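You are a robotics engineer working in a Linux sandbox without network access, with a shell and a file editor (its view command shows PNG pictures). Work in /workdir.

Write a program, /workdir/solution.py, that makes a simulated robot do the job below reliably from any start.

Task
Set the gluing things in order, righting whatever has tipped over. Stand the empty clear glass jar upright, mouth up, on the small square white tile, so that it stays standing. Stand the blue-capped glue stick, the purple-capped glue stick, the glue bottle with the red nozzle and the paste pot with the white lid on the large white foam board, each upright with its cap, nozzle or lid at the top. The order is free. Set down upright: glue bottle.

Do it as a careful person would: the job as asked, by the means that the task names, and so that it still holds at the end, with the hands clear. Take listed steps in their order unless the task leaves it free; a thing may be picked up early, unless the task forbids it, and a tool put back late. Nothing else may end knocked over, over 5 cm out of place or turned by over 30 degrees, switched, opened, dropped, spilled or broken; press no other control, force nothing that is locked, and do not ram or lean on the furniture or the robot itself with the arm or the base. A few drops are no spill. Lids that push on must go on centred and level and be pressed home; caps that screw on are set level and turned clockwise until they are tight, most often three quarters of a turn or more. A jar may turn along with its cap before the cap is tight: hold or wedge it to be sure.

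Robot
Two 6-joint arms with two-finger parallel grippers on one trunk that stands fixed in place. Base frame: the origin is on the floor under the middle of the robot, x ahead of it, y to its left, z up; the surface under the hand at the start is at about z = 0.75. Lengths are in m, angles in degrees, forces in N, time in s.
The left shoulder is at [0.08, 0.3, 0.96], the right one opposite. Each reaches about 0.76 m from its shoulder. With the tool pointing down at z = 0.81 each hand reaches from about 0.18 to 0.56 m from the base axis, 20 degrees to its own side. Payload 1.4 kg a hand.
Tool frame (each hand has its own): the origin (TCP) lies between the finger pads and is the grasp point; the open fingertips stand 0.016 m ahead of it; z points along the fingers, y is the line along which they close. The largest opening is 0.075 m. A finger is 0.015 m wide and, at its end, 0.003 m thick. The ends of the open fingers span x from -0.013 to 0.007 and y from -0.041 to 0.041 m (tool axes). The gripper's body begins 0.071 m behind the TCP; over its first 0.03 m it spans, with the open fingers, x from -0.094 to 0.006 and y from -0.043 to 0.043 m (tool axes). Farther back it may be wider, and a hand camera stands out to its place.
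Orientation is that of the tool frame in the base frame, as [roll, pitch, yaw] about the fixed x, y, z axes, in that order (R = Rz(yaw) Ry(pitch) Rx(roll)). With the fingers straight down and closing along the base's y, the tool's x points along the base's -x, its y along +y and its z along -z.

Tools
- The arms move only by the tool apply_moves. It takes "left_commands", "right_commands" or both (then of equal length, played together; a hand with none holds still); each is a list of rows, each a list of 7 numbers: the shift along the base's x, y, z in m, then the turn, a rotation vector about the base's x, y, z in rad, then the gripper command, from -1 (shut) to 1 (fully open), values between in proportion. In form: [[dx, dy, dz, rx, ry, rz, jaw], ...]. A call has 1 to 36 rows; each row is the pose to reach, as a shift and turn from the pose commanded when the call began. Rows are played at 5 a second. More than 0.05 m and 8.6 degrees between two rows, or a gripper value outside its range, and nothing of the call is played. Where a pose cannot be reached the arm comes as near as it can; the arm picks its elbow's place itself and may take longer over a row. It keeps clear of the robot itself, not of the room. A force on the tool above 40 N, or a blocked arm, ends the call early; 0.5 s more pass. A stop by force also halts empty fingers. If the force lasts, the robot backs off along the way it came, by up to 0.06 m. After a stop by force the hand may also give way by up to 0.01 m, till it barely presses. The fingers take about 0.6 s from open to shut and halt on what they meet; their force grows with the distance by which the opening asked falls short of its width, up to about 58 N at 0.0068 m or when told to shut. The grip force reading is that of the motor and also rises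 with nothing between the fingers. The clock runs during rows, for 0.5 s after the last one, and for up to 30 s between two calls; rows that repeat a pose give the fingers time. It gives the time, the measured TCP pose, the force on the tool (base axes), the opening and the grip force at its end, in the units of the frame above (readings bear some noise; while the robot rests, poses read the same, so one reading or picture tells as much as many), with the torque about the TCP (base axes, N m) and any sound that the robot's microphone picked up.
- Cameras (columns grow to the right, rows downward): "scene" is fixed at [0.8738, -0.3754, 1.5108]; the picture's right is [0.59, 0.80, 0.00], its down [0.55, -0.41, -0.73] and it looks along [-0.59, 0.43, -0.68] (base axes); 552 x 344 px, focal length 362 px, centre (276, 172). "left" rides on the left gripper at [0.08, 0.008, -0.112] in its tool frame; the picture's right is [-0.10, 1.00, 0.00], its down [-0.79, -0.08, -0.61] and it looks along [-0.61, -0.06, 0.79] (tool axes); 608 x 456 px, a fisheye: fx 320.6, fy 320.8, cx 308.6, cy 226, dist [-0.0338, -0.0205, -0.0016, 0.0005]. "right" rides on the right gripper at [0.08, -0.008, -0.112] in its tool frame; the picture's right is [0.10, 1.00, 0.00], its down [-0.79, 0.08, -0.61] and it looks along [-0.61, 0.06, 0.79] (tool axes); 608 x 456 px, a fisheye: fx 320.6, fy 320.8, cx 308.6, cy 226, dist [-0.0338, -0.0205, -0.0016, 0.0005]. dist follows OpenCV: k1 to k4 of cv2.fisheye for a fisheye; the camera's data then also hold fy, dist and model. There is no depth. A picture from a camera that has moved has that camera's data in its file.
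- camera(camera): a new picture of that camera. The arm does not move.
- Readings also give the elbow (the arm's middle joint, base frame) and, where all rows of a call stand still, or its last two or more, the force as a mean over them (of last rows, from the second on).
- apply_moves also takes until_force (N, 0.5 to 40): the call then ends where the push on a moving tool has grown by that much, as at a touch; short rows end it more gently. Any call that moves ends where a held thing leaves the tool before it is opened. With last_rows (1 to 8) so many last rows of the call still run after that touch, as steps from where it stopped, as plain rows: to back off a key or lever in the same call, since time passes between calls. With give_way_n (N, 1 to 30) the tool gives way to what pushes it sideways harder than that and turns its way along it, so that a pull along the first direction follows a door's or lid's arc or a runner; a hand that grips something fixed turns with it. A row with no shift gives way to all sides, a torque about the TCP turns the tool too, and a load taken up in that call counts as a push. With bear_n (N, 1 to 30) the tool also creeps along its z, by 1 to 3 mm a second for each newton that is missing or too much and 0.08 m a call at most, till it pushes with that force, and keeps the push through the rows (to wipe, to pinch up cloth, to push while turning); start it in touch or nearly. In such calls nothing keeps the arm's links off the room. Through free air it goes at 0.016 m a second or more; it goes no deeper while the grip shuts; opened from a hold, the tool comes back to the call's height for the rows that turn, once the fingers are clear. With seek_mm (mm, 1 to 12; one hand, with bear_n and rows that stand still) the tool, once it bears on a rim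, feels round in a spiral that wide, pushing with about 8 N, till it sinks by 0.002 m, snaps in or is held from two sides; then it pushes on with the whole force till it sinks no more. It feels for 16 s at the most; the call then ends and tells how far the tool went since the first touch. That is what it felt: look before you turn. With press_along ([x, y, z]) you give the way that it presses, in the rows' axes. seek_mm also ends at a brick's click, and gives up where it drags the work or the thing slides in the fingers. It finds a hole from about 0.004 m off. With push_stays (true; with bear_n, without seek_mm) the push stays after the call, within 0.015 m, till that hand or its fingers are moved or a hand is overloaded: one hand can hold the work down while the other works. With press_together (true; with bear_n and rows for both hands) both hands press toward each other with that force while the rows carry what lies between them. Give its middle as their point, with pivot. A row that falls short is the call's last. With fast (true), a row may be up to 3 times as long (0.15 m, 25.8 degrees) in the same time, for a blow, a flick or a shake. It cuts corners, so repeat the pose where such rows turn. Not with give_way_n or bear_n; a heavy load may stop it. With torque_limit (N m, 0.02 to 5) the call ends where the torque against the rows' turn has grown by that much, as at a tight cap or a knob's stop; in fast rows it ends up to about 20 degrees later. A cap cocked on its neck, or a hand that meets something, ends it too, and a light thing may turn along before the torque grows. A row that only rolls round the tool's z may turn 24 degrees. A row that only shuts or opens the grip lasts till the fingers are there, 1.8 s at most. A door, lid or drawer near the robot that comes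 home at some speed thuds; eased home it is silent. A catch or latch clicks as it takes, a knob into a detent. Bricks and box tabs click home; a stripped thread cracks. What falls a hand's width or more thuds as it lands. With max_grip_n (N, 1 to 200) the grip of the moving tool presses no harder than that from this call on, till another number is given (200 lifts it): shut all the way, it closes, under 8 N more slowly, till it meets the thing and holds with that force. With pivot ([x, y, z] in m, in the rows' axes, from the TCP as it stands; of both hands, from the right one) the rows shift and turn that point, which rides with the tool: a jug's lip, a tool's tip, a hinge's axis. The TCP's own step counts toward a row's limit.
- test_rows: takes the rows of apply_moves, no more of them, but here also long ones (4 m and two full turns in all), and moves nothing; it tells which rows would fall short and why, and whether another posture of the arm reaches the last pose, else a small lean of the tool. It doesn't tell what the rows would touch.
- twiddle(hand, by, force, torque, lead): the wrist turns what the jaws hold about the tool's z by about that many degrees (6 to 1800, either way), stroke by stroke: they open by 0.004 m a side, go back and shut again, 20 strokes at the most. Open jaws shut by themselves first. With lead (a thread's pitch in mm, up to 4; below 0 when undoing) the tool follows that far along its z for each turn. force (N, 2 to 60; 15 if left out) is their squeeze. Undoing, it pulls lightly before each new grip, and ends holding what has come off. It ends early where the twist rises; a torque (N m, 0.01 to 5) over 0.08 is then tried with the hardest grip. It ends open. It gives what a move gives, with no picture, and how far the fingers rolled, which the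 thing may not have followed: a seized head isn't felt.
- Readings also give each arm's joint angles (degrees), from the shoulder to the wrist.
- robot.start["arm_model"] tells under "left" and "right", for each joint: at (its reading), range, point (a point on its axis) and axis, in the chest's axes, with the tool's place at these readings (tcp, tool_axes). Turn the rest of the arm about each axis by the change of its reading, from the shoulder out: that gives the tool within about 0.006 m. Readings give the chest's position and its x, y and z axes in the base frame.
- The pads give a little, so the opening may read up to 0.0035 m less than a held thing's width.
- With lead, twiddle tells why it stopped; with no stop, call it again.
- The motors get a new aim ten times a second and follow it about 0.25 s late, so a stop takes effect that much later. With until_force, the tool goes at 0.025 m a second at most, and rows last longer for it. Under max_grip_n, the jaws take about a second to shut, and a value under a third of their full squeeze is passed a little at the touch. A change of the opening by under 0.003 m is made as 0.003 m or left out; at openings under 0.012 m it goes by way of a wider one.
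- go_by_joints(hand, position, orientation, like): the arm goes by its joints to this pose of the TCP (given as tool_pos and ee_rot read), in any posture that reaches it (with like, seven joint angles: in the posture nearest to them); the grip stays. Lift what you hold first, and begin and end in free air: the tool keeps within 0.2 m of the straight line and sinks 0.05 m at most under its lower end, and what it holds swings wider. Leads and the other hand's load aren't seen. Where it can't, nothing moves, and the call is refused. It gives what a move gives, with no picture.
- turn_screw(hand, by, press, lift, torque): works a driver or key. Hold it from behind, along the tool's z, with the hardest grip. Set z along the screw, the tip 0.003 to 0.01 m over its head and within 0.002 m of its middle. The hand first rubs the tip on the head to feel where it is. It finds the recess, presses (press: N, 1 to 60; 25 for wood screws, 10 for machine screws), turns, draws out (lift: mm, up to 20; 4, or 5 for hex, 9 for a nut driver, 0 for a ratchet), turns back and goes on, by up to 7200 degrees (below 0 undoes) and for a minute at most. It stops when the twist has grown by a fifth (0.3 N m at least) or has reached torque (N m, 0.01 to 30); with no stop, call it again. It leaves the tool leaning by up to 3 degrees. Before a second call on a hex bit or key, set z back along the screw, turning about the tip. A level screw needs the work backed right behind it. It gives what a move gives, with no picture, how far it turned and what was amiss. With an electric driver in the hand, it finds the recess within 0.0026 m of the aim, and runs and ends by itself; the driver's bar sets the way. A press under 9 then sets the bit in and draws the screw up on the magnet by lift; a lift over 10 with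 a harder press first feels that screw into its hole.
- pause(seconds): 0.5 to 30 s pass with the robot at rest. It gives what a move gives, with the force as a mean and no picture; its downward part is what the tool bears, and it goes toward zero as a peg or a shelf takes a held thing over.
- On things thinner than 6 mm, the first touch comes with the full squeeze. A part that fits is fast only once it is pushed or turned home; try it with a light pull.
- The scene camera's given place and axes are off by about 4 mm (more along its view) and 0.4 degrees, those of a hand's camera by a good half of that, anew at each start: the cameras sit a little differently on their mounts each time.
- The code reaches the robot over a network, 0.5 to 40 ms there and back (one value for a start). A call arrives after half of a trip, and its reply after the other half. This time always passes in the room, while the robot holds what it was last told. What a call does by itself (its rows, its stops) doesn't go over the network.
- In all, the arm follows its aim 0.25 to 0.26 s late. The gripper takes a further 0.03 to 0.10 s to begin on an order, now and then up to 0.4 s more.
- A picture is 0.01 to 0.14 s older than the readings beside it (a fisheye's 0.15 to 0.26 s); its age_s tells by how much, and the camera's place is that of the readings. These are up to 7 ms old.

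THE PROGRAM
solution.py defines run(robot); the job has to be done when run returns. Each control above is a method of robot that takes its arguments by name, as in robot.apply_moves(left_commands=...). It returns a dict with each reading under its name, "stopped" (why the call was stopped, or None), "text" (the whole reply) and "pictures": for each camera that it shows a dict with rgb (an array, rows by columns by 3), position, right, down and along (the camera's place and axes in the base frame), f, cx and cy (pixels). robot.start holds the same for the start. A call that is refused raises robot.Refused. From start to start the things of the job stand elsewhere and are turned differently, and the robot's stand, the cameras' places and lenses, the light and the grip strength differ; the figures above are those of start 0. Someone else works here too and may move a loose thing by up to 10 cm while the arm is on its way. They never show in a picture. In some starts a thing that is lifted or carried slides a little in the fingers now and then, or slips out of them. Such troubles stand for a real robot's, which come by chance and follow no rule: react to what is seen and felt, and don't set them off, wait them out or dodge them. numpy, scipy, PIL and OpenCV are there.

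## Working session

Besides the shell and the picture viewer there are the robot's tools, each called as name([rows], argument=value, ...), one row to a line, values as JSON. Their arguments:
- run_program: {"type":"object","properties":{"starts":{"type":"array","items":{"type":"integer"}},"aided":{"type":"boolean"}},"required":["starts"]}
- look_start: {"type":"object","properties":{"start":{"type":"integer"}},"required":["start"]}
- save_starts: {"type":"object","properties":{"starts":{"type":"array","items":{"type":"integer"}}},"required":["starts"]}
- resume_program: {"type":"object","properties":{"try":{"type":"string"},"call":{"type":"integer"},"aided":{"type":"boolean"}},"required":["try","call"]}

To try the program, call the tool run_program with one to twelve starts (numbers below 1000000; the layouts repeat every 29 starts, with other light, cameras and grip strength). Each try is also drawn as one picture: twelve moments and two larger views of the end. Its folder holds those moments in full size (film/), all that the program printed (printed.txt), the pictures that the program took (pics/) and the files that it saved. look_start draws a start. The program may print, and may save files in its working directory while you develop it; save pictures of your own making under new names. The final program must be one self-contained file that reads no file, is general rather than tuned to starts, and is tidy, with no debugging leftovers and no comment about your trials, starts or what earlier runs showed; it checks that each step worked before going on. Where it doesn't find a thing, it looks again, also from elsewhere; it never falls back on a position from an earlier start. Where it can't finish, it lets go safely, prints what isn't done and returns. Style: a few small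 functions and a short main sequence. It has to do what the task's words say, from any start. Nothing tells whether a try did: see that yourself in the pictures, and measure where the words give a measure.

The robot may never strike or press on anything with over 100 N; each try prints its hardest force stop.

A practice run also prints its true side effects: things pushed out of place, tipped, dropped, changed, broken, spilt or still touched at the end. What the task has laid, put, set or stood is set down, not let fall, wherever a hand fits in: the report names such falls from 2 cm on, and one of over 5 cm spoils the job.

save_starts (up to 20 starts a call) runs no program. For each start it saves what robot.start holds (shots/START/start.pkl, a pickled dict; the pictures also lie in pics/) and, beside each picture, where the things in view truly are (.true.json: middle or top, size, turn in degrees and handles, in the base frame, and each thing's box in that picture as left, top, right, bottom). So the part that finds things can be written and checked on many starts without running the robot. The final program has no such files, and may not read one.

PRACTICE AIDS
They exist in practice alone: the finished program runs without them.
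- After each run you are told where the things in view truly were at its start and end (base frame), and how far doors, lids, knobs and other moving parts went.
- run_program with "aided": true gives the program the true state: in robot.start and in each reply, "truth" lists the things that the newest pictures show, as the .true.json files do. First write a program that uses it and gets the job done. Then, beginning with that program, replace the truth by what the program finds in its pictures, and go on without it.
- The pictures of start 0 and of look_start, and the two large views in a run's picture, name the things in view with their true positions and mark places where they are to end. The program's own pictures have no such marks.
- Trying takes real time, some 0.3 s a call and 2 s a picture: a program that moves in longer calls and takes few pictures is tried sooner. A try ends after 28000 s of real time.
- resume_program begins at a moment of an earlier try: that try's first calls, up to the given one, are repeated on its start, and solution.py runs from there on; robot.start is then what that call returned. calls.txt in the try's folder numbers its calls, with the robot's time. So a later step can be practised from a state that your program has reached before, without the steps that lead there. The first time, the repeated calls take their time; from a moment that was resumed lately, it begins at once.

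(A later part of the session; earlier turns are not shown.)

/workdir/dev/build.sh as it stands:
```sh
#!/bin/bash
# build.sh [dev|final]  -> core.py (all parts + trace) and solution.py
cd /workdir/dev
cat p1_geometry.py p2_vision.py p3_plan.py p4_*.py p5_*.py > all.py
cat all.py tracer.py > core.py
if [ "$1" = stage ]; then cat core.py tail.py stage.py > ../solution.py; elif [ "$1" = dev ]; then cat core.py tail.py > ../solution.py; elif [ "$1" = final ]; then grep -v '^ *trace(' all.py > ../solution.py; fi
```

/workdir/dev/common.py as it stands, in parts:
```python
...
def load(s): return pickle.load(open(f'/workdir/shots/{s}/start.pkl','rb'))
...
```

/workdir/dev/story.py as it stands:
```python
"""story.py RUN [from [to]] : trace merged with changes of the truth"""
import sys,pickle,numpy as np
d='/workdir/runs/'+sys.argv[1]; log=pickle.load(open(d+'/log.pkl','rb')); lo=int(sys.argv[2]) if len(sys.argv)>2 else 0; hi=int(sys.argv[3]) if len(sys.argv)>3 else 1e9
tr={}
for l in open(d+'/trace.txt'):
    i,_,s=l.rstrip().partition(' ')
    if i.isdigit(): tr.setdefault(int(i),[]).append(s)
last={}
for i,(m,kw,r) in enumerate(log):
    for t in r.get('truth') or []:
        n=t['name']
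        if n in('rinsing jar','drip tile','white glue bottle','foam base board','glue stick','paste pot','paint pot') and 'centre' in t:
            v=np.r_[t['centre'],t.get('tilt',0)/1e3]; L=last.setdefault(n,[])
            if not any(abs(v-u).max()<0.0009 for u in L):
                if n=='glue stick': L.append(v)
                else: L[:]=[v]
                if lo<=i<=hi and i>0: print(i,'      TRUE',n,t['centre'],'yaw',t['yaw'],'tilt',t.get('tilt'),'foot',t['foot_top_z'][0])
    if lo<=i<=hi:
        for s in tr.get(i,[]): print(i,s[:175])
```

run_program(starts=[2,3,4,5,8,9,12,23], aided=true)

```text
start 2: the program ran to its end; ended at 675 s after 362 calls; force stops 0; side effects: none; picture: runs/016_start2/film.png
truly, at the start (base frame, m): rinsing jar middle [0.591, 0.252, 0.782], turned -89.0 degrees; drip tile middle [0.457, 0.122, 0.753], turned 120.0 degrees; white glue bottle middle [0.562, 0.066, 0.837], turned -178.0 degrees; foam base board top [0.43, -0.169, 0.755], turned -90.0 degrees; glue stick middle [0.58, -0.209, 0.791], turned -90.0 degrees; glue stick middle [0.6, -0.119, 0.791], turned -90.0 degrees; paste pot middle [0.44, 0.031, 0.775], turned -90.0 degrees; paint pot lid middle [0.48, 0.251, 0.797], turned -90.0 degrees; paint pot middle [0.48, 0.251, 0.775], turned -90.0 degrees; foam base board middle [0.43, -0.169, 0.752], turned -90.0 degrees; glue stick cap middle [0.58, -0.209, 0.822], turned -90.0 degrees; blue glue stick knob middle [0.58, -0.209, 0.756], turned to -0.0 degrees (shut 0.0, open 720.0); paper swim ring middle [0.635, -0.315, 0.75], its own corners [[0.624, -0.304, 0.75], [0.624, -0.326, 0.75], [0.646, -0.326, 0.75], [0.646, -0.304, 0.75]], 100% lying open; glue stick cap middle [0.6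, -0.119, 0.822], turned -90.0 degrees; paper swim ring middle [0.63, -0.385, 0.75], its own corners [[0.619, -0.374, 0.75], [0.619, -0.396, 0.75], [0.641, -0.396, 0.75], [0.641, -0.374, 0.75]], 100% lying open; paste pot lid middle [0.44, 0.031, 0.797], turned -90.0 degrees
truly, at the end (base frame, m): rinsing jar middle [0.461, 0.118, 0.8], turned -150.0 degrees; drip tile middle [0.457, 0.122, 0.753], turned 120.0 degrees; white glue bottle middle [0.436, -0.102, 0.842], turned -148.0 degrees; foam base board top [0.431, -0.169, 0.755], turned -90.0 degrees; glue stick middle [0.466, -0.242, 0.796], turned -149.0 degrees; glue stick middle [0.467, -0.176, 0.796], turned -164.0 degrees; paste pot middle [0.399, -0.178, 0.78], turned -90.0 degrees; glue stick cap middle [0.466, -0.242, 0.827], turned -149.0 degrees; paint pot lid middle [0.48, 0.251, 0.797], turned -90.0 degrees; paint pot middle [0.48, 0.251, 0.775], turned -90.0 degrees
truly, parts that move: blue glue stick knob turns from 0 (shut) to 720 (open) degrees: -0 at the start, -0 to -0 on the way, 0 at the end; purple glue stick knob turns from 0 (shut) to 720 (open) degrees: -0 at the start, -0 to -0 on the way, 0 at the end; black binder clip jaw turns from 0 (shut) to 38 (open) degrees: -0 at the start, -0 to -0 on the way, -0 at the end; black binder clip upper wire turns from 0 (shut) to 160 (open) degrees: -0 at the start, -0 to -0 on the way, -0 at the end; black binder clip lower wire turns from 0 (shut) to 160 (open) degrees: -0 at the start, -0 to -0 on the way, -0 at the end
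All things stand in their places.

start 3: the program ran to its end; ended at 635 s after 342 calls; force stops 0; side effects: none; picture: runs/016_start3/film.png
truly, at the start (base frame, m): rinsing jar middle [0.541, 0.182, 0.782], turned -89.0 degrees; drip tile middle [0.448, 0.09, 0.753], turned 137.0 degrees; white glue bottle middle [0.473, -0.069, 0.837], turned -81.0 degrees; foam base board top [0.38, -0.239, 0.755], turned -90.0 degrees; glue stick middle [0.53, -0.279, 0.791], turned -90.0 degrees; glue stick middle [0.55, -0.189, 0.791], turned -90.0 degrees; paste pot middle [0.39, -0.039, 0.775], turned -90.0 degrees; glue stick cap middle [0.53, -0.279, 0.822], turned -90.0 degrees; foam base board middle [0.38, -0.239, 0.752], turned -90.0 degrees; paint pot lid middle [0.43, 0.181, 0.797], turned -90.0 degrees; paint pot middle [0.43, 0.181, 0.775], turned -90.0 degrees; blue glue stick knob middle [0.53, -0.279, 0.756], turned to -0.0 degrees (shut 0.0, open 720.0); glue stick cap middle [0.55, -0.189, 0.822], turned -90.0 degrees; paper swim ring middle [0.58, -0.335, 0.75], its own corners [[0.569, -0.324, 0.75], [0.569, -0.346, 0.75], [0.591, -0.346, 0.75], [0.591, -0.324, 0.75]], 100% lying open; paper swim ring middle [0.585, -0.265, 0.75], its own corners [[0.574, -0.254, 0.75], [0.574, -0.276, 0.75], [0.596, -0.276, 0.75], [0.596, -0.254, 0.75]], 100% lying open; paste pot lid middle [0.39, -0.039, 0.797], turned -90.0 degrees
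truly, at the end (base frame, m): rinsing jar middle [0.45, 0.098, 0.8], turned -27.0 degrees; drip tile middle [0.448, 0.091, 0.753], turned 136.0 degrees; white glue bottle middle [0.378, -0.17, 0.842], turned -48.0 degrees; foam base board top [0.381, -0.239, 0.755], turned -90.0 degrees; glue stick middle [0.418, -0.316, 0.796], turned -91.0 degrees; glue stick middle [0.419, -0.243, 0.796], turned -90.0 degrees; paste pot middle [0.354, -0.251, 0.78], turned -90.0 degrees; glue stick cap middle [0.418, -0.316, 0.827], turned -91.0 degrees; blue glue stick knob middle [0.418, -0.316, 0.761], turned to 0.0 degrees (shut 0.0, open 720.0); paste pot lid middle [0.354, -0.251, 0.802], turned -90.0 degrees; glue stick cap middle [0.419, -0.243, 0.827], turned -90.0 degrees; foam base board middle [0.381, -0.239, 0.752], turned -90.0 degrees; purple glue stick knob middle [0.419, -0.243, 0.761], turned to -0.0 degrees (shut 0.0, open 720.0)
truly, parts that move: blue glue stick knob turns from 0 (shut) to 720 (open) degrees: -0 at the start, -0 to -0 on the way, 0 at the end; hot glue rod slides from 0 (shut) to 45 (open) mm: 0 at the start, 0 to 0 on the way, 0 at the end; purple glue stick knob turns from 0 (shut) to 720 (open) degrees: -0 at the start, -0 to -0 on the way, -0 at the end; black binder clip jaw turns from 0 (shut) to 38 (open) degrees: -0 at the start, -0 to -0 on the way, -0 at the end; black binder clip upper wire turns from 0 (shut) to 160 (open) degrees: -0 at the start, -0 to -0 on the way, -0 at the end; black binder clip lower wire turns from 0 (shut) to 160 (open) degrees: -0 at the start, -0 to -0 on the way, -0 at the end
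All things stand in their places.

start 4: the program ran to its end; ended at 620 s after 322 calls; force stops 0; side effects: none; picture: runs/016_start4/film.png
truly, at the start (base frame, m): rinsing jar middle [0.591, 0.248, 0.782], turned -89.0 degrees; drip tile middle [0.367, 0.232, 0.753], turned 143.0 degrees; white glue bottle middle [0.555, -0.013, 0.837], turned -108.0 degrees; foam base board top [0.43, -0.173, 0.755], turned -90.0 degrees; glue stick middle [0.58, -0.213, 0.791], turned -90.0 degrees; glue stick middle [0.6, -0.123, 0.791], turned -90.0 degrees; paste pot middle [0.44, 0.027, 0.775], turned -90.0 degrees; paint pot lid middle [0.48, 0.247, 0.797], turned -90.0 degrees; paint pot middle [0.48, 0.247, 0.775], turned -90.0 degrees; foam base board middle [0.43, -0.173, 0.752], turned -90.0 degrees; glue stick cap middle [0.58, -0.213, 0.822], turned -90.0 degrees; blue glue stick knob middle [0.58, -0.213, 0.756], turned to -0.0 degrees (shut 0.0, open 720.0); paper swim ring middle [0.635, -0.315, 0.75], its own corners [[0.624, -0.304, 0.75], [0.624, -0.326, 0.75], [0.646, -0.326, 0.75], [0.646, -0.304, 0.75]], 100% lying open; glue stick cap middle [0.6, -0.123, 0.822], turned -90.0 degrees; paper swim ring middle [0.63, -0.385, 0.75], its own corners [[0.619, -0.374, 0.75], [0.619, -0.396, 0.75], [0.641, -0.396, 0.75], [0.641, -0.374, 0.75]], 100% lying open; paste pot lid middle [0.44, 0.027, 0.797], turned -90.0 degrees
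truly, at the end (base frame, m): rinsing jar middle [0.365, 0.233, 0.8], turned -165.0 degrees; drip tile middle [0.367, 0.232, 0.753], turned 143.0 degrees; white glue bottle middle [0.436, -0.109, 0.842], turned -149.0 degrees; foam base board top [0.43, -0.173, 0.755], turned -90.0 degrees; glue stick middle [0.469, -0.246, 0.796], turned -90.0 degrees; glue stick middle [0.467, -0.176, 0.796], turned -180.0 degrees; paste pot middle [0.398, -0.189, 0.78], turned -90.0 degrees; glue stick cap middle [0.469, -0.246, 0.827], turned -90.0 degrees; paint pot lid middle [0.48, 0.247, 0.797], turned -90.0 degrees; paste pot lid middle [0.398, -0.189, 0.802], turned -90.0 degrees; blue glue stick knob middle [0.469, -0.246, 0.761], turned to -0.0 degrees (shut 0.0, open 720.0); paint pot middle [0.48, 0.247, 0.775], turned -90.0 degrees
truly, parts that move: blue glue stick knob turns from 0 (shut) to 720 (open) degrees: -0 at the start, -0 to -0 on the way, -0 at the end; purple glue stick knob turns from 0 (shut) to 720 (open) degrees: -0 at the start, -0 to -0 on the way, -0 at the end; black binder clip jaw turns from 0 (shut) to 38 (open) degrees: -0 at the start, -0 to -0 on the way, -0 at the end; black binder clip upper wire turns from 0 (shut) to 160 (open) degrees: -0 at the start, -0 to -0 on the way, -0 at the end
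All things stand in their places.

start 5: the program ran to its end; ended at 722 s after 382 calls; force stops 0; side effects: none; picture: runs/016_start5/film.png
truly, at the start (base frame, m): rinsing jar middle [0.715, 0.092, 0.782], turned -134.0 degrees; drip tile middle [0.554, 0.125, 0.753], turned -93.0 degrees; white glue bottle middle [0.497, -0.083, 0.837], turned 17.0 degrees; foam base board top [0.304, -0.092, 0.755], turned -135.0 degrees; glue stick middle [0.382, -0.226, 0.791], turned -135.0 degrees; glue stick middle [0.46, -0.177, 0.791], turned -135.0 degrees; paste pot middle [0.453, 0.042, 0.775], turned -135.0 degrees; glue stick cap middle [0.382, -0.226, 0.822], turned -135.0 degrees; blue glue stick knob middle [0.382, -0.226, 0.756], turned to -0.0 degrees (shut 0.0, open 720.0); glue stick cap middle [0.46, -0.177, 0.822], turned -135.0 degrees; paper swim ring middle [0.524, -0.315, 0.75], its own corners [[0.524, -0.299, 0.75], [0.509, -0.315, 0.75], [0.524, -0.33, 0.75], [0.54, -0.315, 0.75]], 100% lying open; paper air bed middle [0.529, -0.314, 0.75], its own corners [[0.521, -0.299, 0.75], [0.512, -0.317, 0.75], [0.541, -0.33, 0.75], [0.549, -0.313, 0.75]], 100% lying open; paper swim ring middle [0.297, -0.389, 0.75], its own corners [[0.297, -0.373, 0.75], [0.282, -0.389, 0.75], [0.297, -0.404, 0.75], [0.312, -0.389, 0.75]], 100% lying open; purple glue stick knob middle [0.46, -0.177, 0.756], turned to -0.0 degrees (shut 0.0, open 720.0); wooden parasol stand middle [0.322, -0.456, 0.763], turned -135.0 degrees; paper parasol middle [0.556, -0.38, 0.774], turned -120.0 degrees
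truly, at the end (base frame, m): rinsing jar middle [0.551, 0.125, 0.8], turned -69.0 degrees; drip tile middle [0.554, 0.125, 0.753], turned -93.0 degrees; white glue bottle middle [0.355, -0.055, 0.842], turned 15.0 degrees; foam base board top [0.305, -0.092, 0.755], turned -135.0 degrees; glue stick middle [0.274, -0.172, 0.796], turned -105.0 degrees; glue stick middle [0.328, -0.117, 0.796], turned -150.0 degrees; paste pot middle [0.273, -0.078, 0.78], turned -135.0 degrees; hot glue rod middle [0.315, -0.671, 0.868], slid to 0.0 (shut 0.0, open 0.045); glue gun switch middle [0.291, -0.703, 0.889], slid to 0.0 (shut 0.0, open 0.008); hot glue gun middle [0.262, -0.742, 0.818], turned -127.0 degrees; glue gun trigger middle [0.268, -0.733, 0.831], slid to -0.0 (shut 0.0, open 0.01); wooden parasol stand middle [0.322, -0.456, 0.763], turned -135.0 degrees; paper swim ring middle [0.244, -0.435, 0.75], its own corners [[0.244, -0.419, 0.75], [0.229, -0.435, 0.75], [0.244, -0.45, 0.75], [0.259, -0.435, 0.75]], 100% lying open; paper swim ring middle [0.297, -0.389, 0.75], its own corners [[0.297, -0.373, 0.75], [0.282, -0.389, 0.75], [0.297, -0.404, 0.75], [0.312, -0.389, 0.75]], 100% lying open; wiping cloth middle [0.477, -0.625, 0.751], its own corners [[0.479, -0.509, 0.751], [0.368, -0.619, 0.751], [0.474, -0.733, 0.751], [0.585, -0.623, 0.751]], 100% lying open; paste brush middle [0.343, -0.824, 0.754], turned -137.0 degrees
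truly, parts that move: blue glue stick knob turns from 0 (shut) to 720 (open) degrees: -0 at the start, -0 to -0 on the way, -0 at the end; purple glue stick knob turns from 0 (shut) to 720 (open) degrees: -0 at the start, -0 to -0 on the way, -0 at the end; hot glue rod slides from 0 (shut) to 45 (open) mm: 0 at the start, 0 to 0 on the way, 0 at the end; black binder clip jaw turns from 0 (shut) to 38 (open) degrees: -0 at the start, -0 to -0 on the way, -0 at the end; black binder clip upper wire turns from 0 (shut) to 160 (open) degrees: -0 at the start, -0 to -0 on the way, -0 at the end; glue gun trigger slides from 0 (shut) to 10 (open) mm: -0 at the start, -0 to -0 on the way, -0 at the end; glue gun switch slides from 0 (shut) to 8 (open) mm: 0 at the start, 0 to 0 on the way, 0 at the end; black binder clip lower wire turns from 0 (shut) to 160 (open) degrees: -0 at the start, -0 to -0 on the way, -0 at the end
All things stand in their places.

start 8: the program ran to its end; ended at 700 s after 362 calls; force stops 0; side effects: none; picture: runs/016_start8/film.png
truly, at the start (base frame, m): rinsing jar middle [0.591, 0.246, 0.782], turned -89.0 degrees; drip tile middle [0.37, 0.158, 0.753], turned -159.0 degrees; white glue bottle middle [0.551, 0.074, 0.837], turned 108.0 degrees; foam base board top [0.43, -0.175, 0.755], turned -90.0 degrees; glue stick middle [0.58, -0.215, 0.791], turned -90.0 degrees; glue stick middle [0.6, -0.125, 0.791], turned -90.0 degrees; paste pot middle [0.44, 0.025, 0.775], turned -90.0 degrees; paint pot lid middle [0.48, 0.245, 0.797], turned -90.0 degrees; paint pot middle [0.48, 0.245, 0.775], turned -90.0 degrees; foam base board middle [0.43, -0.175, 0.752], turned -90.0 degrees; glue stick cap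 middle [0.58, -0.215, 0.822], turned -90.0 degrees; blue glue stick knob middle [0.58, -0.215, 0.756], turned to -0.0 degrees (shut 0.0, open 720.0); paper swim ring middle [0.635, -0.315, 0.75], its own corners [[0.624, -0.304, 0.75], [0.624, -0.326, 0.75], [0.646, -0.326, 0.75], [0.646, -0.304, 0.75]], 100% lying open; glue stick cap middle [0.6, -0.125, 0.822], turned -90.0 degrees; paper swim ring middle [0.63, -0.385, 0.75], its own corners [[0.619, -0.374, 0.75], [0.619, -0.396, 0.75], [0.641, -0.396, 0.75], [0.641, -0.374, 0.75]], 100% lying open; paste pot lid middle [0.44, 0.025, 0.797], turned -90.0 degrees
truly, at the end (base frame, m): rinsing jar middle [0.37, 0.161, 0.8], turned 45.0 degrees; drip tile middle [0.37, 0.158, 0.753], turned -159.0 degrees; white glue bottle middle [0.431, -0.115, 0.842], turned 23.0 degrees; foam base board top [0.43, -0.175, 0.755], turned -90.0 degrees; glue stick middle [0.47, -0.252, 0.796], turned -90.0 degrees; glue stick middle [0.466, -0.185, 0.796], turned -135.0 degrees; paste pot middle [0.397, -0.184, 0.78], turned -90.0 degrees; glue stick cap middle [0.47, -0.252, 0.827], turned -90.0 degrees; paint pot lid middle [0.48, 0.245, 0.797], turned -90.0 degrees; blue glue stick knob middle [0.47, -0.252, 0.761], turned to -0.0 degrees (shut 0.0, open 720.0); paste pot lid middle [0.397, -0.184, 0.802], turned -90.0 degrees
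truly, parts that move: blue glue stick knob turns from 0 (shut) to 720 (open) degrees: -0 at the start, -0 to -0 on the way, -0 at the end; purple glue stick knob turns from 0 (shut) to 720 (open) degrees: -0 at the start, -0 to -0 on the way, -0 at the end; black binder clip upper wire turns from 0 (shut) to 160 (open) degrees: -0 at the start, -0 to -0 on the way, -0 at the end; black binder clip jaw turns from 0 (shut) to 38 (open) degrees: -0 at the start, -0 to -0 on the way, -0 at the end
Looking again, since the jar is not seen in its place.
All things stand in their places.

start 9: the program ran to its end; ended at 663 s after 335 calls; force stops 0; side effects: none; picture: runs/016_start9/film.png
truly, at the start (base frame, m): rinsing jar middle [0.491, 0.218, 0.782], turned -89.0 degrees; drip tile middle [0.258, -0.026, 0.753], turned -175.0 degrees; white glue bottle middle [0.438, -0.011, 0.837], turned 86.0 degrees; foam base board top [0.33, -0.203, 0.755], turned -90.0 degrees; glue stick middle [0.48, -0.243, 0.791], turned -90.0 degrees; glue stick middle [0.5, -0.153, 0.791], turned -90.0 degrees; paste pot middle [0.34, -0.003, 0.775], turned -90.0 degrees; glue stick cap middle [0.48, -0.243, 0.822], turned -90.0 degrees; paint pot lid middle [0.38, 0.217, 0.797], turned -90.0 degrees; paint pot middle [0.38, 0.217, 0.775], turned -90.0 degrees; blue glue stick knob middle [0.48, -0.243, 0.756], turned to -0.0 degrees (shut 0.0, open 720.0); foam base board middle [0.33, -0.203, 0.752], turned -90.0 degrees; paper swim ring middle [0.53, -0.285, 0.75], its own corners [[0.519, -0.274, 0.75], [0.519, -0.296, 0.75], [0.541, -0.296, 0.75], [0.541, -0.274, 0.75]], 100% lying open; glue stick cap middle [0.5, -0.153, 0.822], turned -90.0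 degrees; purple glue stick knob middle [0.5, -0.153, 0.756], turned to -0.0 degrees (shut 0.0, open 720.0); wooden parasol stand middle [0.6, -0.245, 0.763], turned -90.0 degrees
truly, at the end (base frame, m): rinsing jar middle [0.26, -0.025, 0.8], turned 165.0 degrees; drip tile middle [0.258, -0.026, 0.753], turned -175.0 degrees; white glue bottle middle [0.329, -0.133, 0.842], turned 144.0 degrees; foam base board top [0.331, -0.203, 0.755], turned -90.0 degrees; glue stick middle [0.366, -0.278, 0.796], turned -164.0 degrees; glue stick middle [0.368, -0.209, 0.796], turned -90.0 degrees; paste pot middle [0.293, -0.206, 0.78], turned -90.0 degrees; glue stick cap middle [0.366, -0.278, 0.827], turned -164.0 degrees; blue glue stick knob middle [0.366, -0.278, 0.761], turned to 0.1 degrees (shut 0.0, open 720.0); glue stick cap middle [0.368, -0.209, 0.827], turned -90.0 degrees; paste pot lid middle [0.293, -0.206, 0.802], turned -90.0 degrees; paint pot lid middle [0.38, 0.217, 0.797], turned -90.0 degrees; craft paper sheet middle [0.612, 0.585, 0.75], its own corners [[0.511, 0.664, 0.75], [0.503, 0.517, 0.75], [0.713, 0.506, 0.75], [0.721, 0.653, 0.75]], 100% lying open; paint pot middle [0.38, 0.217, 0.775], turned -90.0 degrees; purple glue stick knob middle [0.368, -0.209, 0.761], turned to 0.0 degrees (shut 0.0, open 720.0); foam base board middle [0.331, -0.203, 0.752], turned -90.0 degrees
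truly, parts that move: blue glue stick knob turns from 0 (shut) to 720 (open) degrees: -0 at the start, -0 to 0.1 on the way, 0.1 at the end; purple glue stick knob turns from 0 (shut) to 720 (open) degrees: -0 at the start, -0 to -0 on the way, 0 at the end; hot glue rod slides from 0 (shut) to 45 (open) mm: 0 at the start, 0 to 0 on the way, 0 at the end; black binder clip jaw turns from 0 (shut) to 38 (open) degrees: -0 at the start, -0 to -0 on the way, -0 at the end; black binder clip upper wire turns from 0 (shut) to 160 (open) degrees: -0 at the start, -0 to -0 on the way, -0 at the end; black binder clip lower wire turns from 0 (shut) to 160 (open) degrees: -0 at the start, -0 to -0 on the way, -0 at the end
All things stand in their places.

start 12: the program ran to its end; ended at 636 s after 324 calls; force stops 0; side effects: none; picture: runs/016_start12/film.png
truly, at the start (base frame, m): rinsing jar middle [0.541, 0.198, 0.782], turned -89.0 degrees; drip tile middle [0.327, 0.18, 0.753], turned 136.0 degrees; white glue bottle middle [0.467, 0.071, 0.837], turned -169.0 degrees; foam base board top [0.38, -0.223, 0.755], turned -90.0 degrees; glue stick middle [0.53, -0.263, 0.791], turned -90.0 degrees; glue stick middle [0.55, -0.173, 0.791], turned -90.0 degrees; paste pot middle [0.39, -0.023, 0.775], turned -90.0 degrees; paint pot lid middle [0.43, 0.197, 0.797], turned -90.0 degrees; glue stick cap middle [0.53, -0.263, 0.822], turned -90.0 degrees; foam base board middle [0.38, -0.223, 0.752], turned -90.0 degrees; paint pot middle [0.43, 0.197, 0.775], turned -90.0 degrees; blue glue stick knob middle [0.53, -0.263, 0.756], turned to -0.0 degrees (shut 0.0, open 720.0); glue stick cap middle [0.55, -0.173, 0.822], turned -90.0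 degrees; paper swim ring middle [0.58, -0.335, 0.75], its own corners [[0.569, -0.324, 0.75], [0.569, -0.346, 0.75], [0.591, -0.346, 0.75], [0.591, -0.324, 0.75]], 100% lying open; paper swim ring middle [0.585, -0.265, 0.75], its own corners [[0.574, -0.254, 0.75], [0.574, -0.276, 0.75], [0.596, -0.276, 0.75], [0.596, -0.254, 0.75]], 100% lying open; purple glue stick knob middle [0.55, -0.173, 0.756], turned to -0.0 degrees (shut 0.0, open 720.0)
truly, at the end (base frame, m): rinsing jar middle [0.328, 0.182, 0.8], turned -1.0 degrees; drip tile middle [0.327, 0.18, 0.753], turned 136.0 degrees; white glue bottle middle [0.38, -0.156, 0.842], turned -155.0 degrees; foam base board top [0.381, -0.223, 0.755], turned -90.0 degrees; glue stick middle [0.417, -0.297, 0.796], turned 165.0 degrees; glue stick middle [0.419, -0.226, 0.796], turned -90.0 degrees; paste pot middle [0.347, -0.233, 0.78], turned -90.0 degrees; glue stick cap middle [0.417, -0.297, 0.827], turned 165.0 degrees; blue glue stick knob middle [0.417, -0.297, 0.761], turned to -0.0 degrees (shut 0.0, open 720.0); paste pot lid middle [0.347, -0.233, 0.802], turned -90.0 degrees; glue stick cap middle [0.419, -0.226, 0.827], turned -90.0 degrees; foam base board middle [0.381, -0.223, 0.752], turned -90.0 degrees; purple glue stick knob middle [0.419, -0.226, 0.761], turned to -0.0 degrees (shut 0.0, open 720.0)
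truly, parts that move: blue glue stick knob turns from 0 (shut) to 720 (open) degrees: -0 at the start, -0 to -0 on the way, -0 at the end; purple glue stick knob turns from 0 (shut) to 720 (open) degrees: -0 at the start, -0 to -0 on the way, -0 at the end; black binder clip jaw turns from 0 (shut) to 38 (open) degrees: -0 at the start, -0 to -0 on the way, -0 at the end; black binder clip upper wire turns from 0 (shut) to 160 (open) degrees: -0 at the start, -0 to -0 on the way, -0 at the end; black binder clip lower wire turns from 0 (shut) to 160 (open) degrees: -0 at the start, -0 to -0 on the way, -0 at the end
All things stand in their places.

start 23: the program ran to its end; ended at 890 s after 428 calls; force stops 0; side effects: none; picture: runs/016_start23/film.png
truly, at the start (base frame, m): rinsing jar middle [0.541, 0.381, 0.782], turned -89.0 degrees; drip tile middle [0.34, 0.397, 0.753], turned -66.0 degrees; white glue bottle middle [0.499, 0.106, 0.837], turned -85.0 degrees; foam base board top [0.38, -0.04, 0.755], turned -90.0 degrees; glue stick middle [0.53, -0.08, 0.791], turned -90.0 degrees; glue stick middle [0.55, 0.01, 0.791], turned -90.0 degrees; paste pot middle [0.39, 0.16, 0.775], turned -90.0 degrees; paper swim ring middle [0.58, -0.285, 0.75], its own corners [[0.569, -0.274, 0.75], [0.569, -0.296, 0.75], [0.591, -0.296, 0.75], [0.591, -0.274, 0.75]], 100% lying open; paper swim ring middle [0.585, -0.215, 0.75], its own corners [[0.574, -0.204, 0.75], [0.574, -0.226, 0.75], [0.596, -0.226, 0.75], [0.596, -0.204, 0.75]], 100% lying open; glue stick cap middle [0.53, -0.08, 0.822], turned -90.0 degrees; paint pot lid middle [0.43, 0.38, 0.797], turned -90.0 degrees; paint pot middle [0.43, 0.38, 0.775], turned -90.0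 degrees; wooden parasol stand middle [0.65, -0.245, 0.763], turned -90.0 degrees; blue glue stick knob middle [0.53, -0.08, 0.756], turned to -0.0 degrees (shut 0.0, open 720.0); foam base board middle [0.38, -0.04, 0.752], turned -90.0 degrees; glue stick cap middle [0.55, 0.01, 0.822], turned -90.0 degrees
truly, at the end (base frame, m): rinsing jar middle [0.342, 0.398, 0.8], turned -15.0 degrees; drip tile middle [0.34, 0.397, 0.753], turned -67.0 degrees; white glue bottle middle [0.377, 0.029, 0.842], turned -129.0 degrees; foam base board top [0.38, -0.042, 0.755], turned -90.0 degrees; glue stick middle [0.415, -0.116, 0.796], turned -149.0 degrees; glue stick middle [0.429, -0.001, 0.796], turned -151.0 degrees; paste pot middle [0.346, -0.053, 0.78], turned -66.0 degrees; paint pot lid middle [0.43, 0.38, 0.797], turned -90.0 degrees; paint pot middle [0.43, 0.38, 0.775], turned -90.0 degrees
truly, parts that move: blue glue stick knob turns from 0 (shut) to 720 (open) degrees: -0 at the start, -0 to -0 on the way, -0 at the end; purple glue stick knob turns from 0 (shut) to 720 (open) degrees: -0 at the start, -0 to -0 on the way, 0 at the end; black binder clip jaw turns from 0 (shut) to 38 (open) degrees: -0 at the start, -0 to -0 on the way, -0 at the end; black binder clip upper wire turns from 0 (shut) to 160 (open) degrees: -0 at the start, -0 to -0 on the way, -0 at the end
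Looking again, since stopped in row 11 (left hand): the held thing left the tool; the commanded pose is now the measured one.
Looking again, since stopped in row 1 (left hand): the held thing left the tool; the commanded pose is now the measured one.
All things stand in their places.
```

```bash
cd /workdir/dev && python rep.py 016 | cut -c1-700
```

```text
016_start12 45:blue/R2 84:purp/R2 126:past/R4 162:bott/L2 199:jar/L11 238:jar/R4
   settles 40, over tol 45, max 11.2
016_start2 45:blue/R2 86:purp/R2 131:past/R4 169:bott/L4 220:jar/L12 272:jar/L4
   low 208:boar 0.41
   settles 41, over tol 71, max 9.5
016_start23 49:blue/R2 91:purp/R3 130:past/L4 [151 STOP stopped in row 11 (left hand): the held thing left the tool; the ] [154 TROUBLE stopped in row 11 (left hand): the held thing left the tool; t] 181:past/L4 219:bott/L1 [239 STOP stopped in row 1 (left hand): the held thing left the tool; the c] [242 TROUBLE stopped in row 1 (left hand): the held thing left the tool; th] 264:bott/L1 305:jar/L13 343:jar/L6
   low 137:past 0.38, 143:past 0.38, 187:past 0.32, 193:past 0.37, 196:past 0.35
   settles 50, over tol 46, max 11.7
016_start3 46:blue/R2 89:purp/R2 127:past/R4 165:bott/R1 202:jar/L12 248:jar/R5
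   low 190:boar 0.40, 304:jar 0.41
   held 288:jar 2mm 0.51/0.13
   settles 39, over tol 57, max 12.0
016_start4 45:blue/R2 85:purp/R3 129:past/L4 170:bott/L2 205:jar/L13 244:jar/L5
   settles 40, over tol 50, max 18.0
016_start5 68:blue/R2 101:purp/R2 141:past/L4 184:bott/L2 233:jar/L18 280:jar/R4
   low 47:Sjar 0.54, 68:Sjar 0.54, 184:past 0.42, 249:jar 0.37, 249:mouth 0.5116
   held 317:jar 2mm 0.58/0.34
   settles 35, over tol 73, max 30.5
016_start8 46:blue/R2 86:purp/R2 122:past/R4 158:bott/L2 206:jar/L12 [212 TROUBLE the jar is not seen in its place] 225:jar/L13 279:jar/L5
   low 209:Sjar 0.44, 211:jar -0.17, 225:Sjar* 0.69
   settles 42, over tol 56, max 18.9
016_start9 44:blue/R2 81:purp/R2 121:past/R5 160:bott/R2 204:jar/L11 243:jar/L5
   low 160:past 0.37
   settles 43, over tol 41, max 7.3
```

View /workdir/runs/016_start23/film.png

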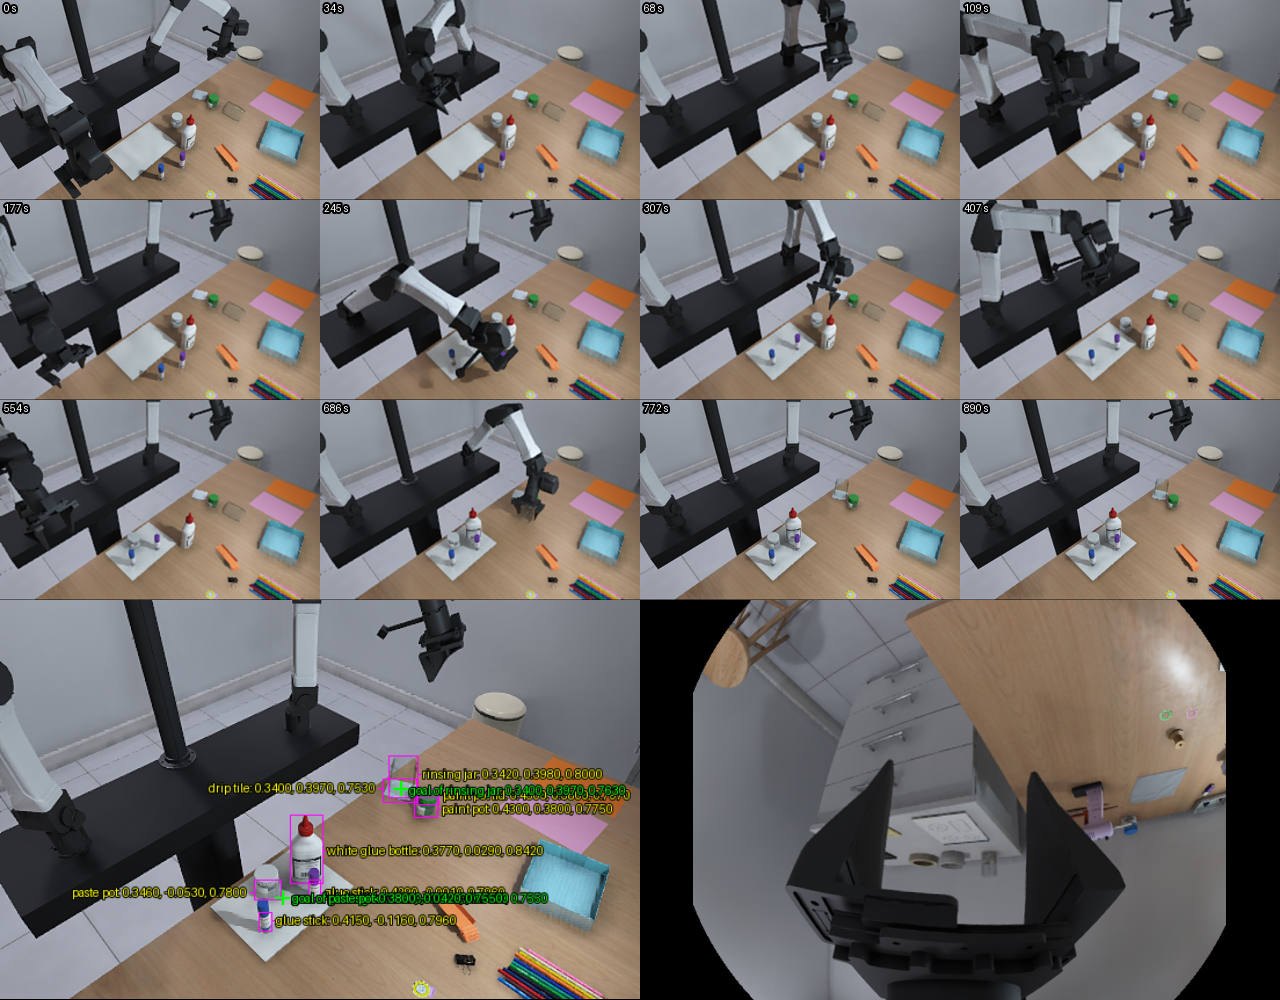

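```bash
cd /workdir/dev && cat > tend.py <<'EOF'
"""tend.py RUNPREFIX.. : where the jar ended on the tile, and the glue things on the board (aided runs)"""
import sys,glob,pickle,numpy as np
for d in sorted(sum([glob.glob('/workdir/runs/%s*'%a) for a in sys.argv[1:]],[])):
    try: log=pickle.load(open(d+'/log.pkl','rb'))
    except Exception: continue
    last={}
    for m,kw,r in log:
        for t in r.get('truth') or []:
            if 'centre' in t: last[t['name']]=t
    if 'rinsing jar' not in last: continue
    j,t=last['rinsing jar'],last['drip tile']; e=(np.array(j['centre'])-t['centre'])*1e3
    print(d[14:],'jar off tile',e[:2].round(0),'%.1f'%np.hypot(*e[:2]),'z %.0f'%e[2],'tilt',j.get('tilt'))
EOF
python tend.py 013 015 016; python story.py 016_start3 262 312 | cut -c1-170; python story.py 016_start5 233 275 | cut -c1-170
```

```text
013_start1 jar off tile [-2.  6.] 6.3 z 47 tilt 0
013_start10 jar off tile [ 0. -4.] 4.0 z 47 tilt 0
013_start11 jar off tile [1. 6.] 6.1 z 47 tilt 0
013_start13 jar off tile [ 4. -2.] 4.5 z 47 tilt 0
013_start14 jar off tile [-1. -4.] 4.1 z 47 tilt 0
013_start15 jar off tile [ 3. 10.] 10.4 z 47 tilt 0
015_start20 jar off tile [2. 0.] 2.0 z 47 tilt 0
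015_start21 jar off tile [-1.  1.] 1.4 z 47 tilt 0
015_start22 jar off tile [1. 2.] 2.2 z 47 tilt 0
015_start24 jar off tile [0. 4.] 4.0 z 47 tilt 0
015_start25 jar off tile [2. 0.] 2.0 z 47 tilt 0
015_start26 jar off tile [2. 2.] 2.8 z 47 tilt 0
015_start27 jar off tile [0. 1.] 1.0 z 47 tilt 0
015_start28 jar off tile [2. 2.] 2.8 z 47 tilt 0
016_start12 jar off tile [1. 2.] 2.2 z 47 tilt 0
016_start2 jar off tile [ 4. -4.] 5.7 z 47 tilt 0
016_start23 jar off tile [2. 1.] 2.2 z 47 tilt 0
016_start3 jar off tile [2. 7.] 7.3 z 47 tilt 0
016_start4 jar off tile [-2.  1.] 2.2 z 47 tilt 0
016_start5 jar off tile [-3.  0.] 3.0 z 47 tilt 0
016_start8 jar off tile [0. 3.] 3.0 z 47 tilt 0
016_start9 jar off tile [2. 1.] 2.2 z 47 tilt 0
262 sight jar (0.4459 0.0452 0.7830 h-74.7 t90.0 l0) (0.4459 0.0453 0.7819 h-74.8 t90.0 l-0) 0.5815
262 settle 1.107
263       TRUE rinsing jar [0.459, -0.001, 0.782] yaw -165.0 tilt 91 foot 0.749
263 grip jar 0.0655
266       TRUE rinsing jar [0.457, -0.003, 0.81] yaw -165.0 tilt 90 foot 0.776
266 settle 7.293
267       TRUE rinsing jar [0.461, -0.001, 0.825] yaw -165.0 tilt 90 foot 0.792
267 settle 3.862
268       TRUE rinsing jar [0.459, -0.001, 0.823] yaw -165.0 tilt 90 foot 0.79
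268 settle 1.512
269       TRUE rinsing jar [0.458, -0.001, 0.823] yaw -165.0 tilt 90 foot 0.79
269 settle 0.6643
271 slide jar 0 0.8525 0.6525 0.1291
271 held jar (0.4450 0.0446 0.8230 h-74.9 t89.7 l-0) 65.5
272       TRUE rinsing jar [0.377, 0.025, 0.846] yaw -121.0 tilt 65 foot 0.798
272 settle 5.149
273       TRUE rinsing jar [0.374, 0.021, 0.829] yaw -121.0 tilt 64 foot 0.779
273 settle 5.221
274       TRUE rinsing jar [0.375, 0.022, 0.833] yaw -122.0 tilt 64 foot 0.783
274 settle 2.534
275       TRUE rinsing jar [0.377, 0.023, 0.838] yaw -122.0 tilt 63 foot 0.788
275 settle 1.519
276       TRUE rinsing jar [0.376, 0.023, 0.839] yaw -122.0 tilt 63 foot 0.79
276 settle 1.241
278 slide jar 0 0.8134 0.6134 0.2043
278 held jar (0.3412 0.0482 0.8208 h-31.9 t62.8 l1) 65.5
279       TRUE rinsing jar [0.37, 0.018, 0.845] yaw -93.0 tilt 42 foot 0.789
279 settle 2.673
280       TRUE rinsing jar [0.372, 0.02, 0.845] yaw -93.0 tilt 42 foot 0.788
280 settle 1.81
281       TRUE rinsing jar [0.374, 0.022, 0.845] yaw -93.0 tilt 41 foot 0.788
281 settle 2.669
282       TRUE rinsing jar [0.371, 0.02, 0.844] yaw -94.0 tilt 42 foot 0.788
282 settle 1.088
284 slide jar 0 0.7797 0.5797 0.1321
284 held jar (0.3427 0.0283 0.8125 h-3.7 t40.7 l4) 65.5
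285       TRUE rinsing jar [0.399, 0.022, 0.832] yaw -58.0 tilt 24 foot 0.777
285 settle 3.325
286       TRUE rinsing jar [0.401, 0.023, 0.836] yaw -57.0 tilt 23 foot 0.781
286 settle 1.264
288 slide jar 2 0.5072 0.1271 0.3654
288 held jar (0.3853 0.0201 0.8000 h29.4 t23.6 l3) 65.5
289       TRUE rinsing jar [0.448, 0.083, 0.834] yaw -27.0 tilt 0 foot 0.789
289 settle 2.418
290       TRUE rinsing jar [0.452, 0.086, 0.837] yaw -27.0 tilt 1 foot 0.792
290 settle 2.405
291       TRUE rinsing jar [0.452, 0.085, 0.836] yaw -27.0 tilt 1 foot 0.791
291 settle 1.717
292       TRUE rinsing jar [0.451, 0.084, 0.834] yaw -27.0 tilt 1 foot 0.789
292 settle 0.5511
294 slide jar 0 0.6422 0.4422 0.2968
294 held jar (0.4478 0.0897 0.7954 h60.2 t-0.1 l0) 65.5
294 sight tile (0.4480 0.0899 0.7500 h47.0 t-0.0 l-0) (0.4460 0.1008 0.7524 h46.2 t-0.0 l0) 0.8349
294 settle 9.12
295       TRUE rinsing jar [0.447, 0.094, 0.833] yaw -27.0 tilt 1 foot 0.788
295 settle 1.825
296       TRUE rinsing jar [0.448, 0.097, 0.835] yaw -27.0 tilt 1 foot 0.79
296 settle 0.5566
297       TRUE rinsing jar [0.45, 0.097, 0.805] yaw -27.0 tilt 1 foot 0.761
298       TRUE rinsing jar [0.448, 0.095, 0.801] yaw -27.0 tilt 1 foot 0.756
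298 lower [ -0.3   -0.21 -33.27]
299       TRUE rinsing jar [0.449, 0.097, 0.801] yaw -27.0 tilt 1 foot 0.756
299 lower [  0.57   1.17 -33.9 ]
300 lower [  1.78   0.94 -34.24]
301       TRUE rinsing jar [0.45, 0.098, 0.8] yaw -27.0 tilt 0 foot 0.756
304 sight jar (0.4480 0.0899 0.7560 h60.0 t0.0 l0) (0.4495 0.1030 0.7582 h60.0 t-0.0 l0) 0.4128
233 sight bottle (0.3534 -0.0426 0.7550 h-75.0 t0.0 l0) (0.3565 -0.0517 0.7570 h-75.0 t-0.0 l-0) 0.6971
233 plan jar left 18.44 (0.7061 0.0951 0.7880 h-42.1 t140.0 l35) (0.4887 -0.0250 0.7891 h-75.0 t140.0 l0)
236 search jar True 0 (0.6921 0.1174 0.7830 h316.4 t90.0 l-0) [0.86 0.17 0.22 0.04 0.02 0.29 0.29 0.22 0.07]
238 sight jar (0.6826 0.1210 0.7830 h-42.1 t90.0 l35) (0.6937 0.1169 0.7811 h-43.3 t90.0 l35) 0.5434
239 settle 1.06
241 sight jar (0.6937 0.1169 0.7830 h-43.3 t90.0 l35) (0.6921 0.1169 0.7826 h-43.0 t90.0 l35) 0.5998
242 settle 2.598
243 settle 2.504
244 settle 2.347
245 settle 2.46
246 settle 2.009
249 sight jar (0.6921 0.1169 0.7830 h-43.0 t90.0 l35) (0.6921 0.1167 0.7838 h-43.0 t90.0 l35) 0.3748
249 settle 1.213
249 mouth 0.5116
250 grip jar 0.0648
253       TRUE rinsing jar [0.703, 0.098, 0.784] yaw -134.0 tilt 94 foot 0.747
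253 settle 30.47
254       TRUE rinsing jar [0.713, 0.094, 0.816] yaw -134.0 tilt 92 foot 0.781
254 settle 2.214
255       TRUE rinsing jar [0.715, 0.093, 0.817] yaw -134.0 tilt 91 foot 0.783
255 settle 0.7178
257 slide jar 0 0.6262 0.4262 0.1246
257 held jar (0.6923 0.1168 0.8220 h-43.1 t90.4 l35) 64.8
258       TRUE rinsing jar [0.592, 0.033, 0.825] yaw -145.0 tilt 90 foot 0.784
258 settle 4.072
259       TRUE rinsing jar [0.591, 0.032, 0.824] yaw -146.0 tilt 90 foot 0.783
259 settle 2.196
260       TRUE rinsing jar [0.592, 0.029, 0.827] yaw -147.0 tilt 90 foot 0.786
260 settle 3.811
261       TRUE rinsing jar [0.592, 0.03, 0.826] yaw -147.0 tilt 90 foot 0.785
261 settle 3.246
262       TRUE rinsing jar [0.592, 0.03, 0.823] yaw -147.0 tilt 90 foot 0.782
262 settle 1.11
264 slide jar 0 0.6065 0.4065 0.1355
264 held jar (0.5737 0.0579 0.8243 h-56.4 t89.9 l20) 64.8
265       TRUE rinsing jar [0.491, -0.02, 0.82] yaw -164.0 tilt 90 foot 0.774
265 settle 3.383
266       TRUE rinsing jar [0.49, -0.024, 0.825] yaw -165.0 tilt 90 foot 0.779
266 settle 2.191
267 settle 2.186
268       TRUE rinsing jar [0.489, -0.024, 0.823] yaw -165.0 tilt 90 foot 0.777
268 settle 1.224
270 slide jar 0 0.7016 0.5016 0.1123
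270 held jar (0.4798 0.0075 0.8243 h-75.0 t89.9 l-0) 64.8
270 settle 1.224
271       TRUE rinsing jar [0.488, -0.023, 0.793] yaw -165.0 tilt 90 foot 0.747
272       TRUE rinsing jar [0.488, -0.023, 0.79] yaw -165.0 tilt 90 foot 0.743
272 lower [ -0.71  -0.72 -32.9 ]
273       TRUE rinsing jar [0.489, -0.023, 0.786] yaw -165.0 tilt 90 foot 0.74
273 lower [  1.4    0.84 -36.29]
274       TRUE rinsing jar [0.489, -0.024, 0.783] yaw -165.0 tilt 90 foot 0.737
274 lower [ -0.15  -0.91 -39.22]
275       TRUE rinsing jar [0.49, -0.024, 0.783] yaw -166.0 tilt 90 foot 0.737
275 lower [  1.87  -0.66 -39.4 ]
```

```bash
cd /workdir/dev && ./build.sh stage && python -c "import ast;ast.parse(open('/workdir/solution.py').read())" && echo ok
```

```text
ok
```

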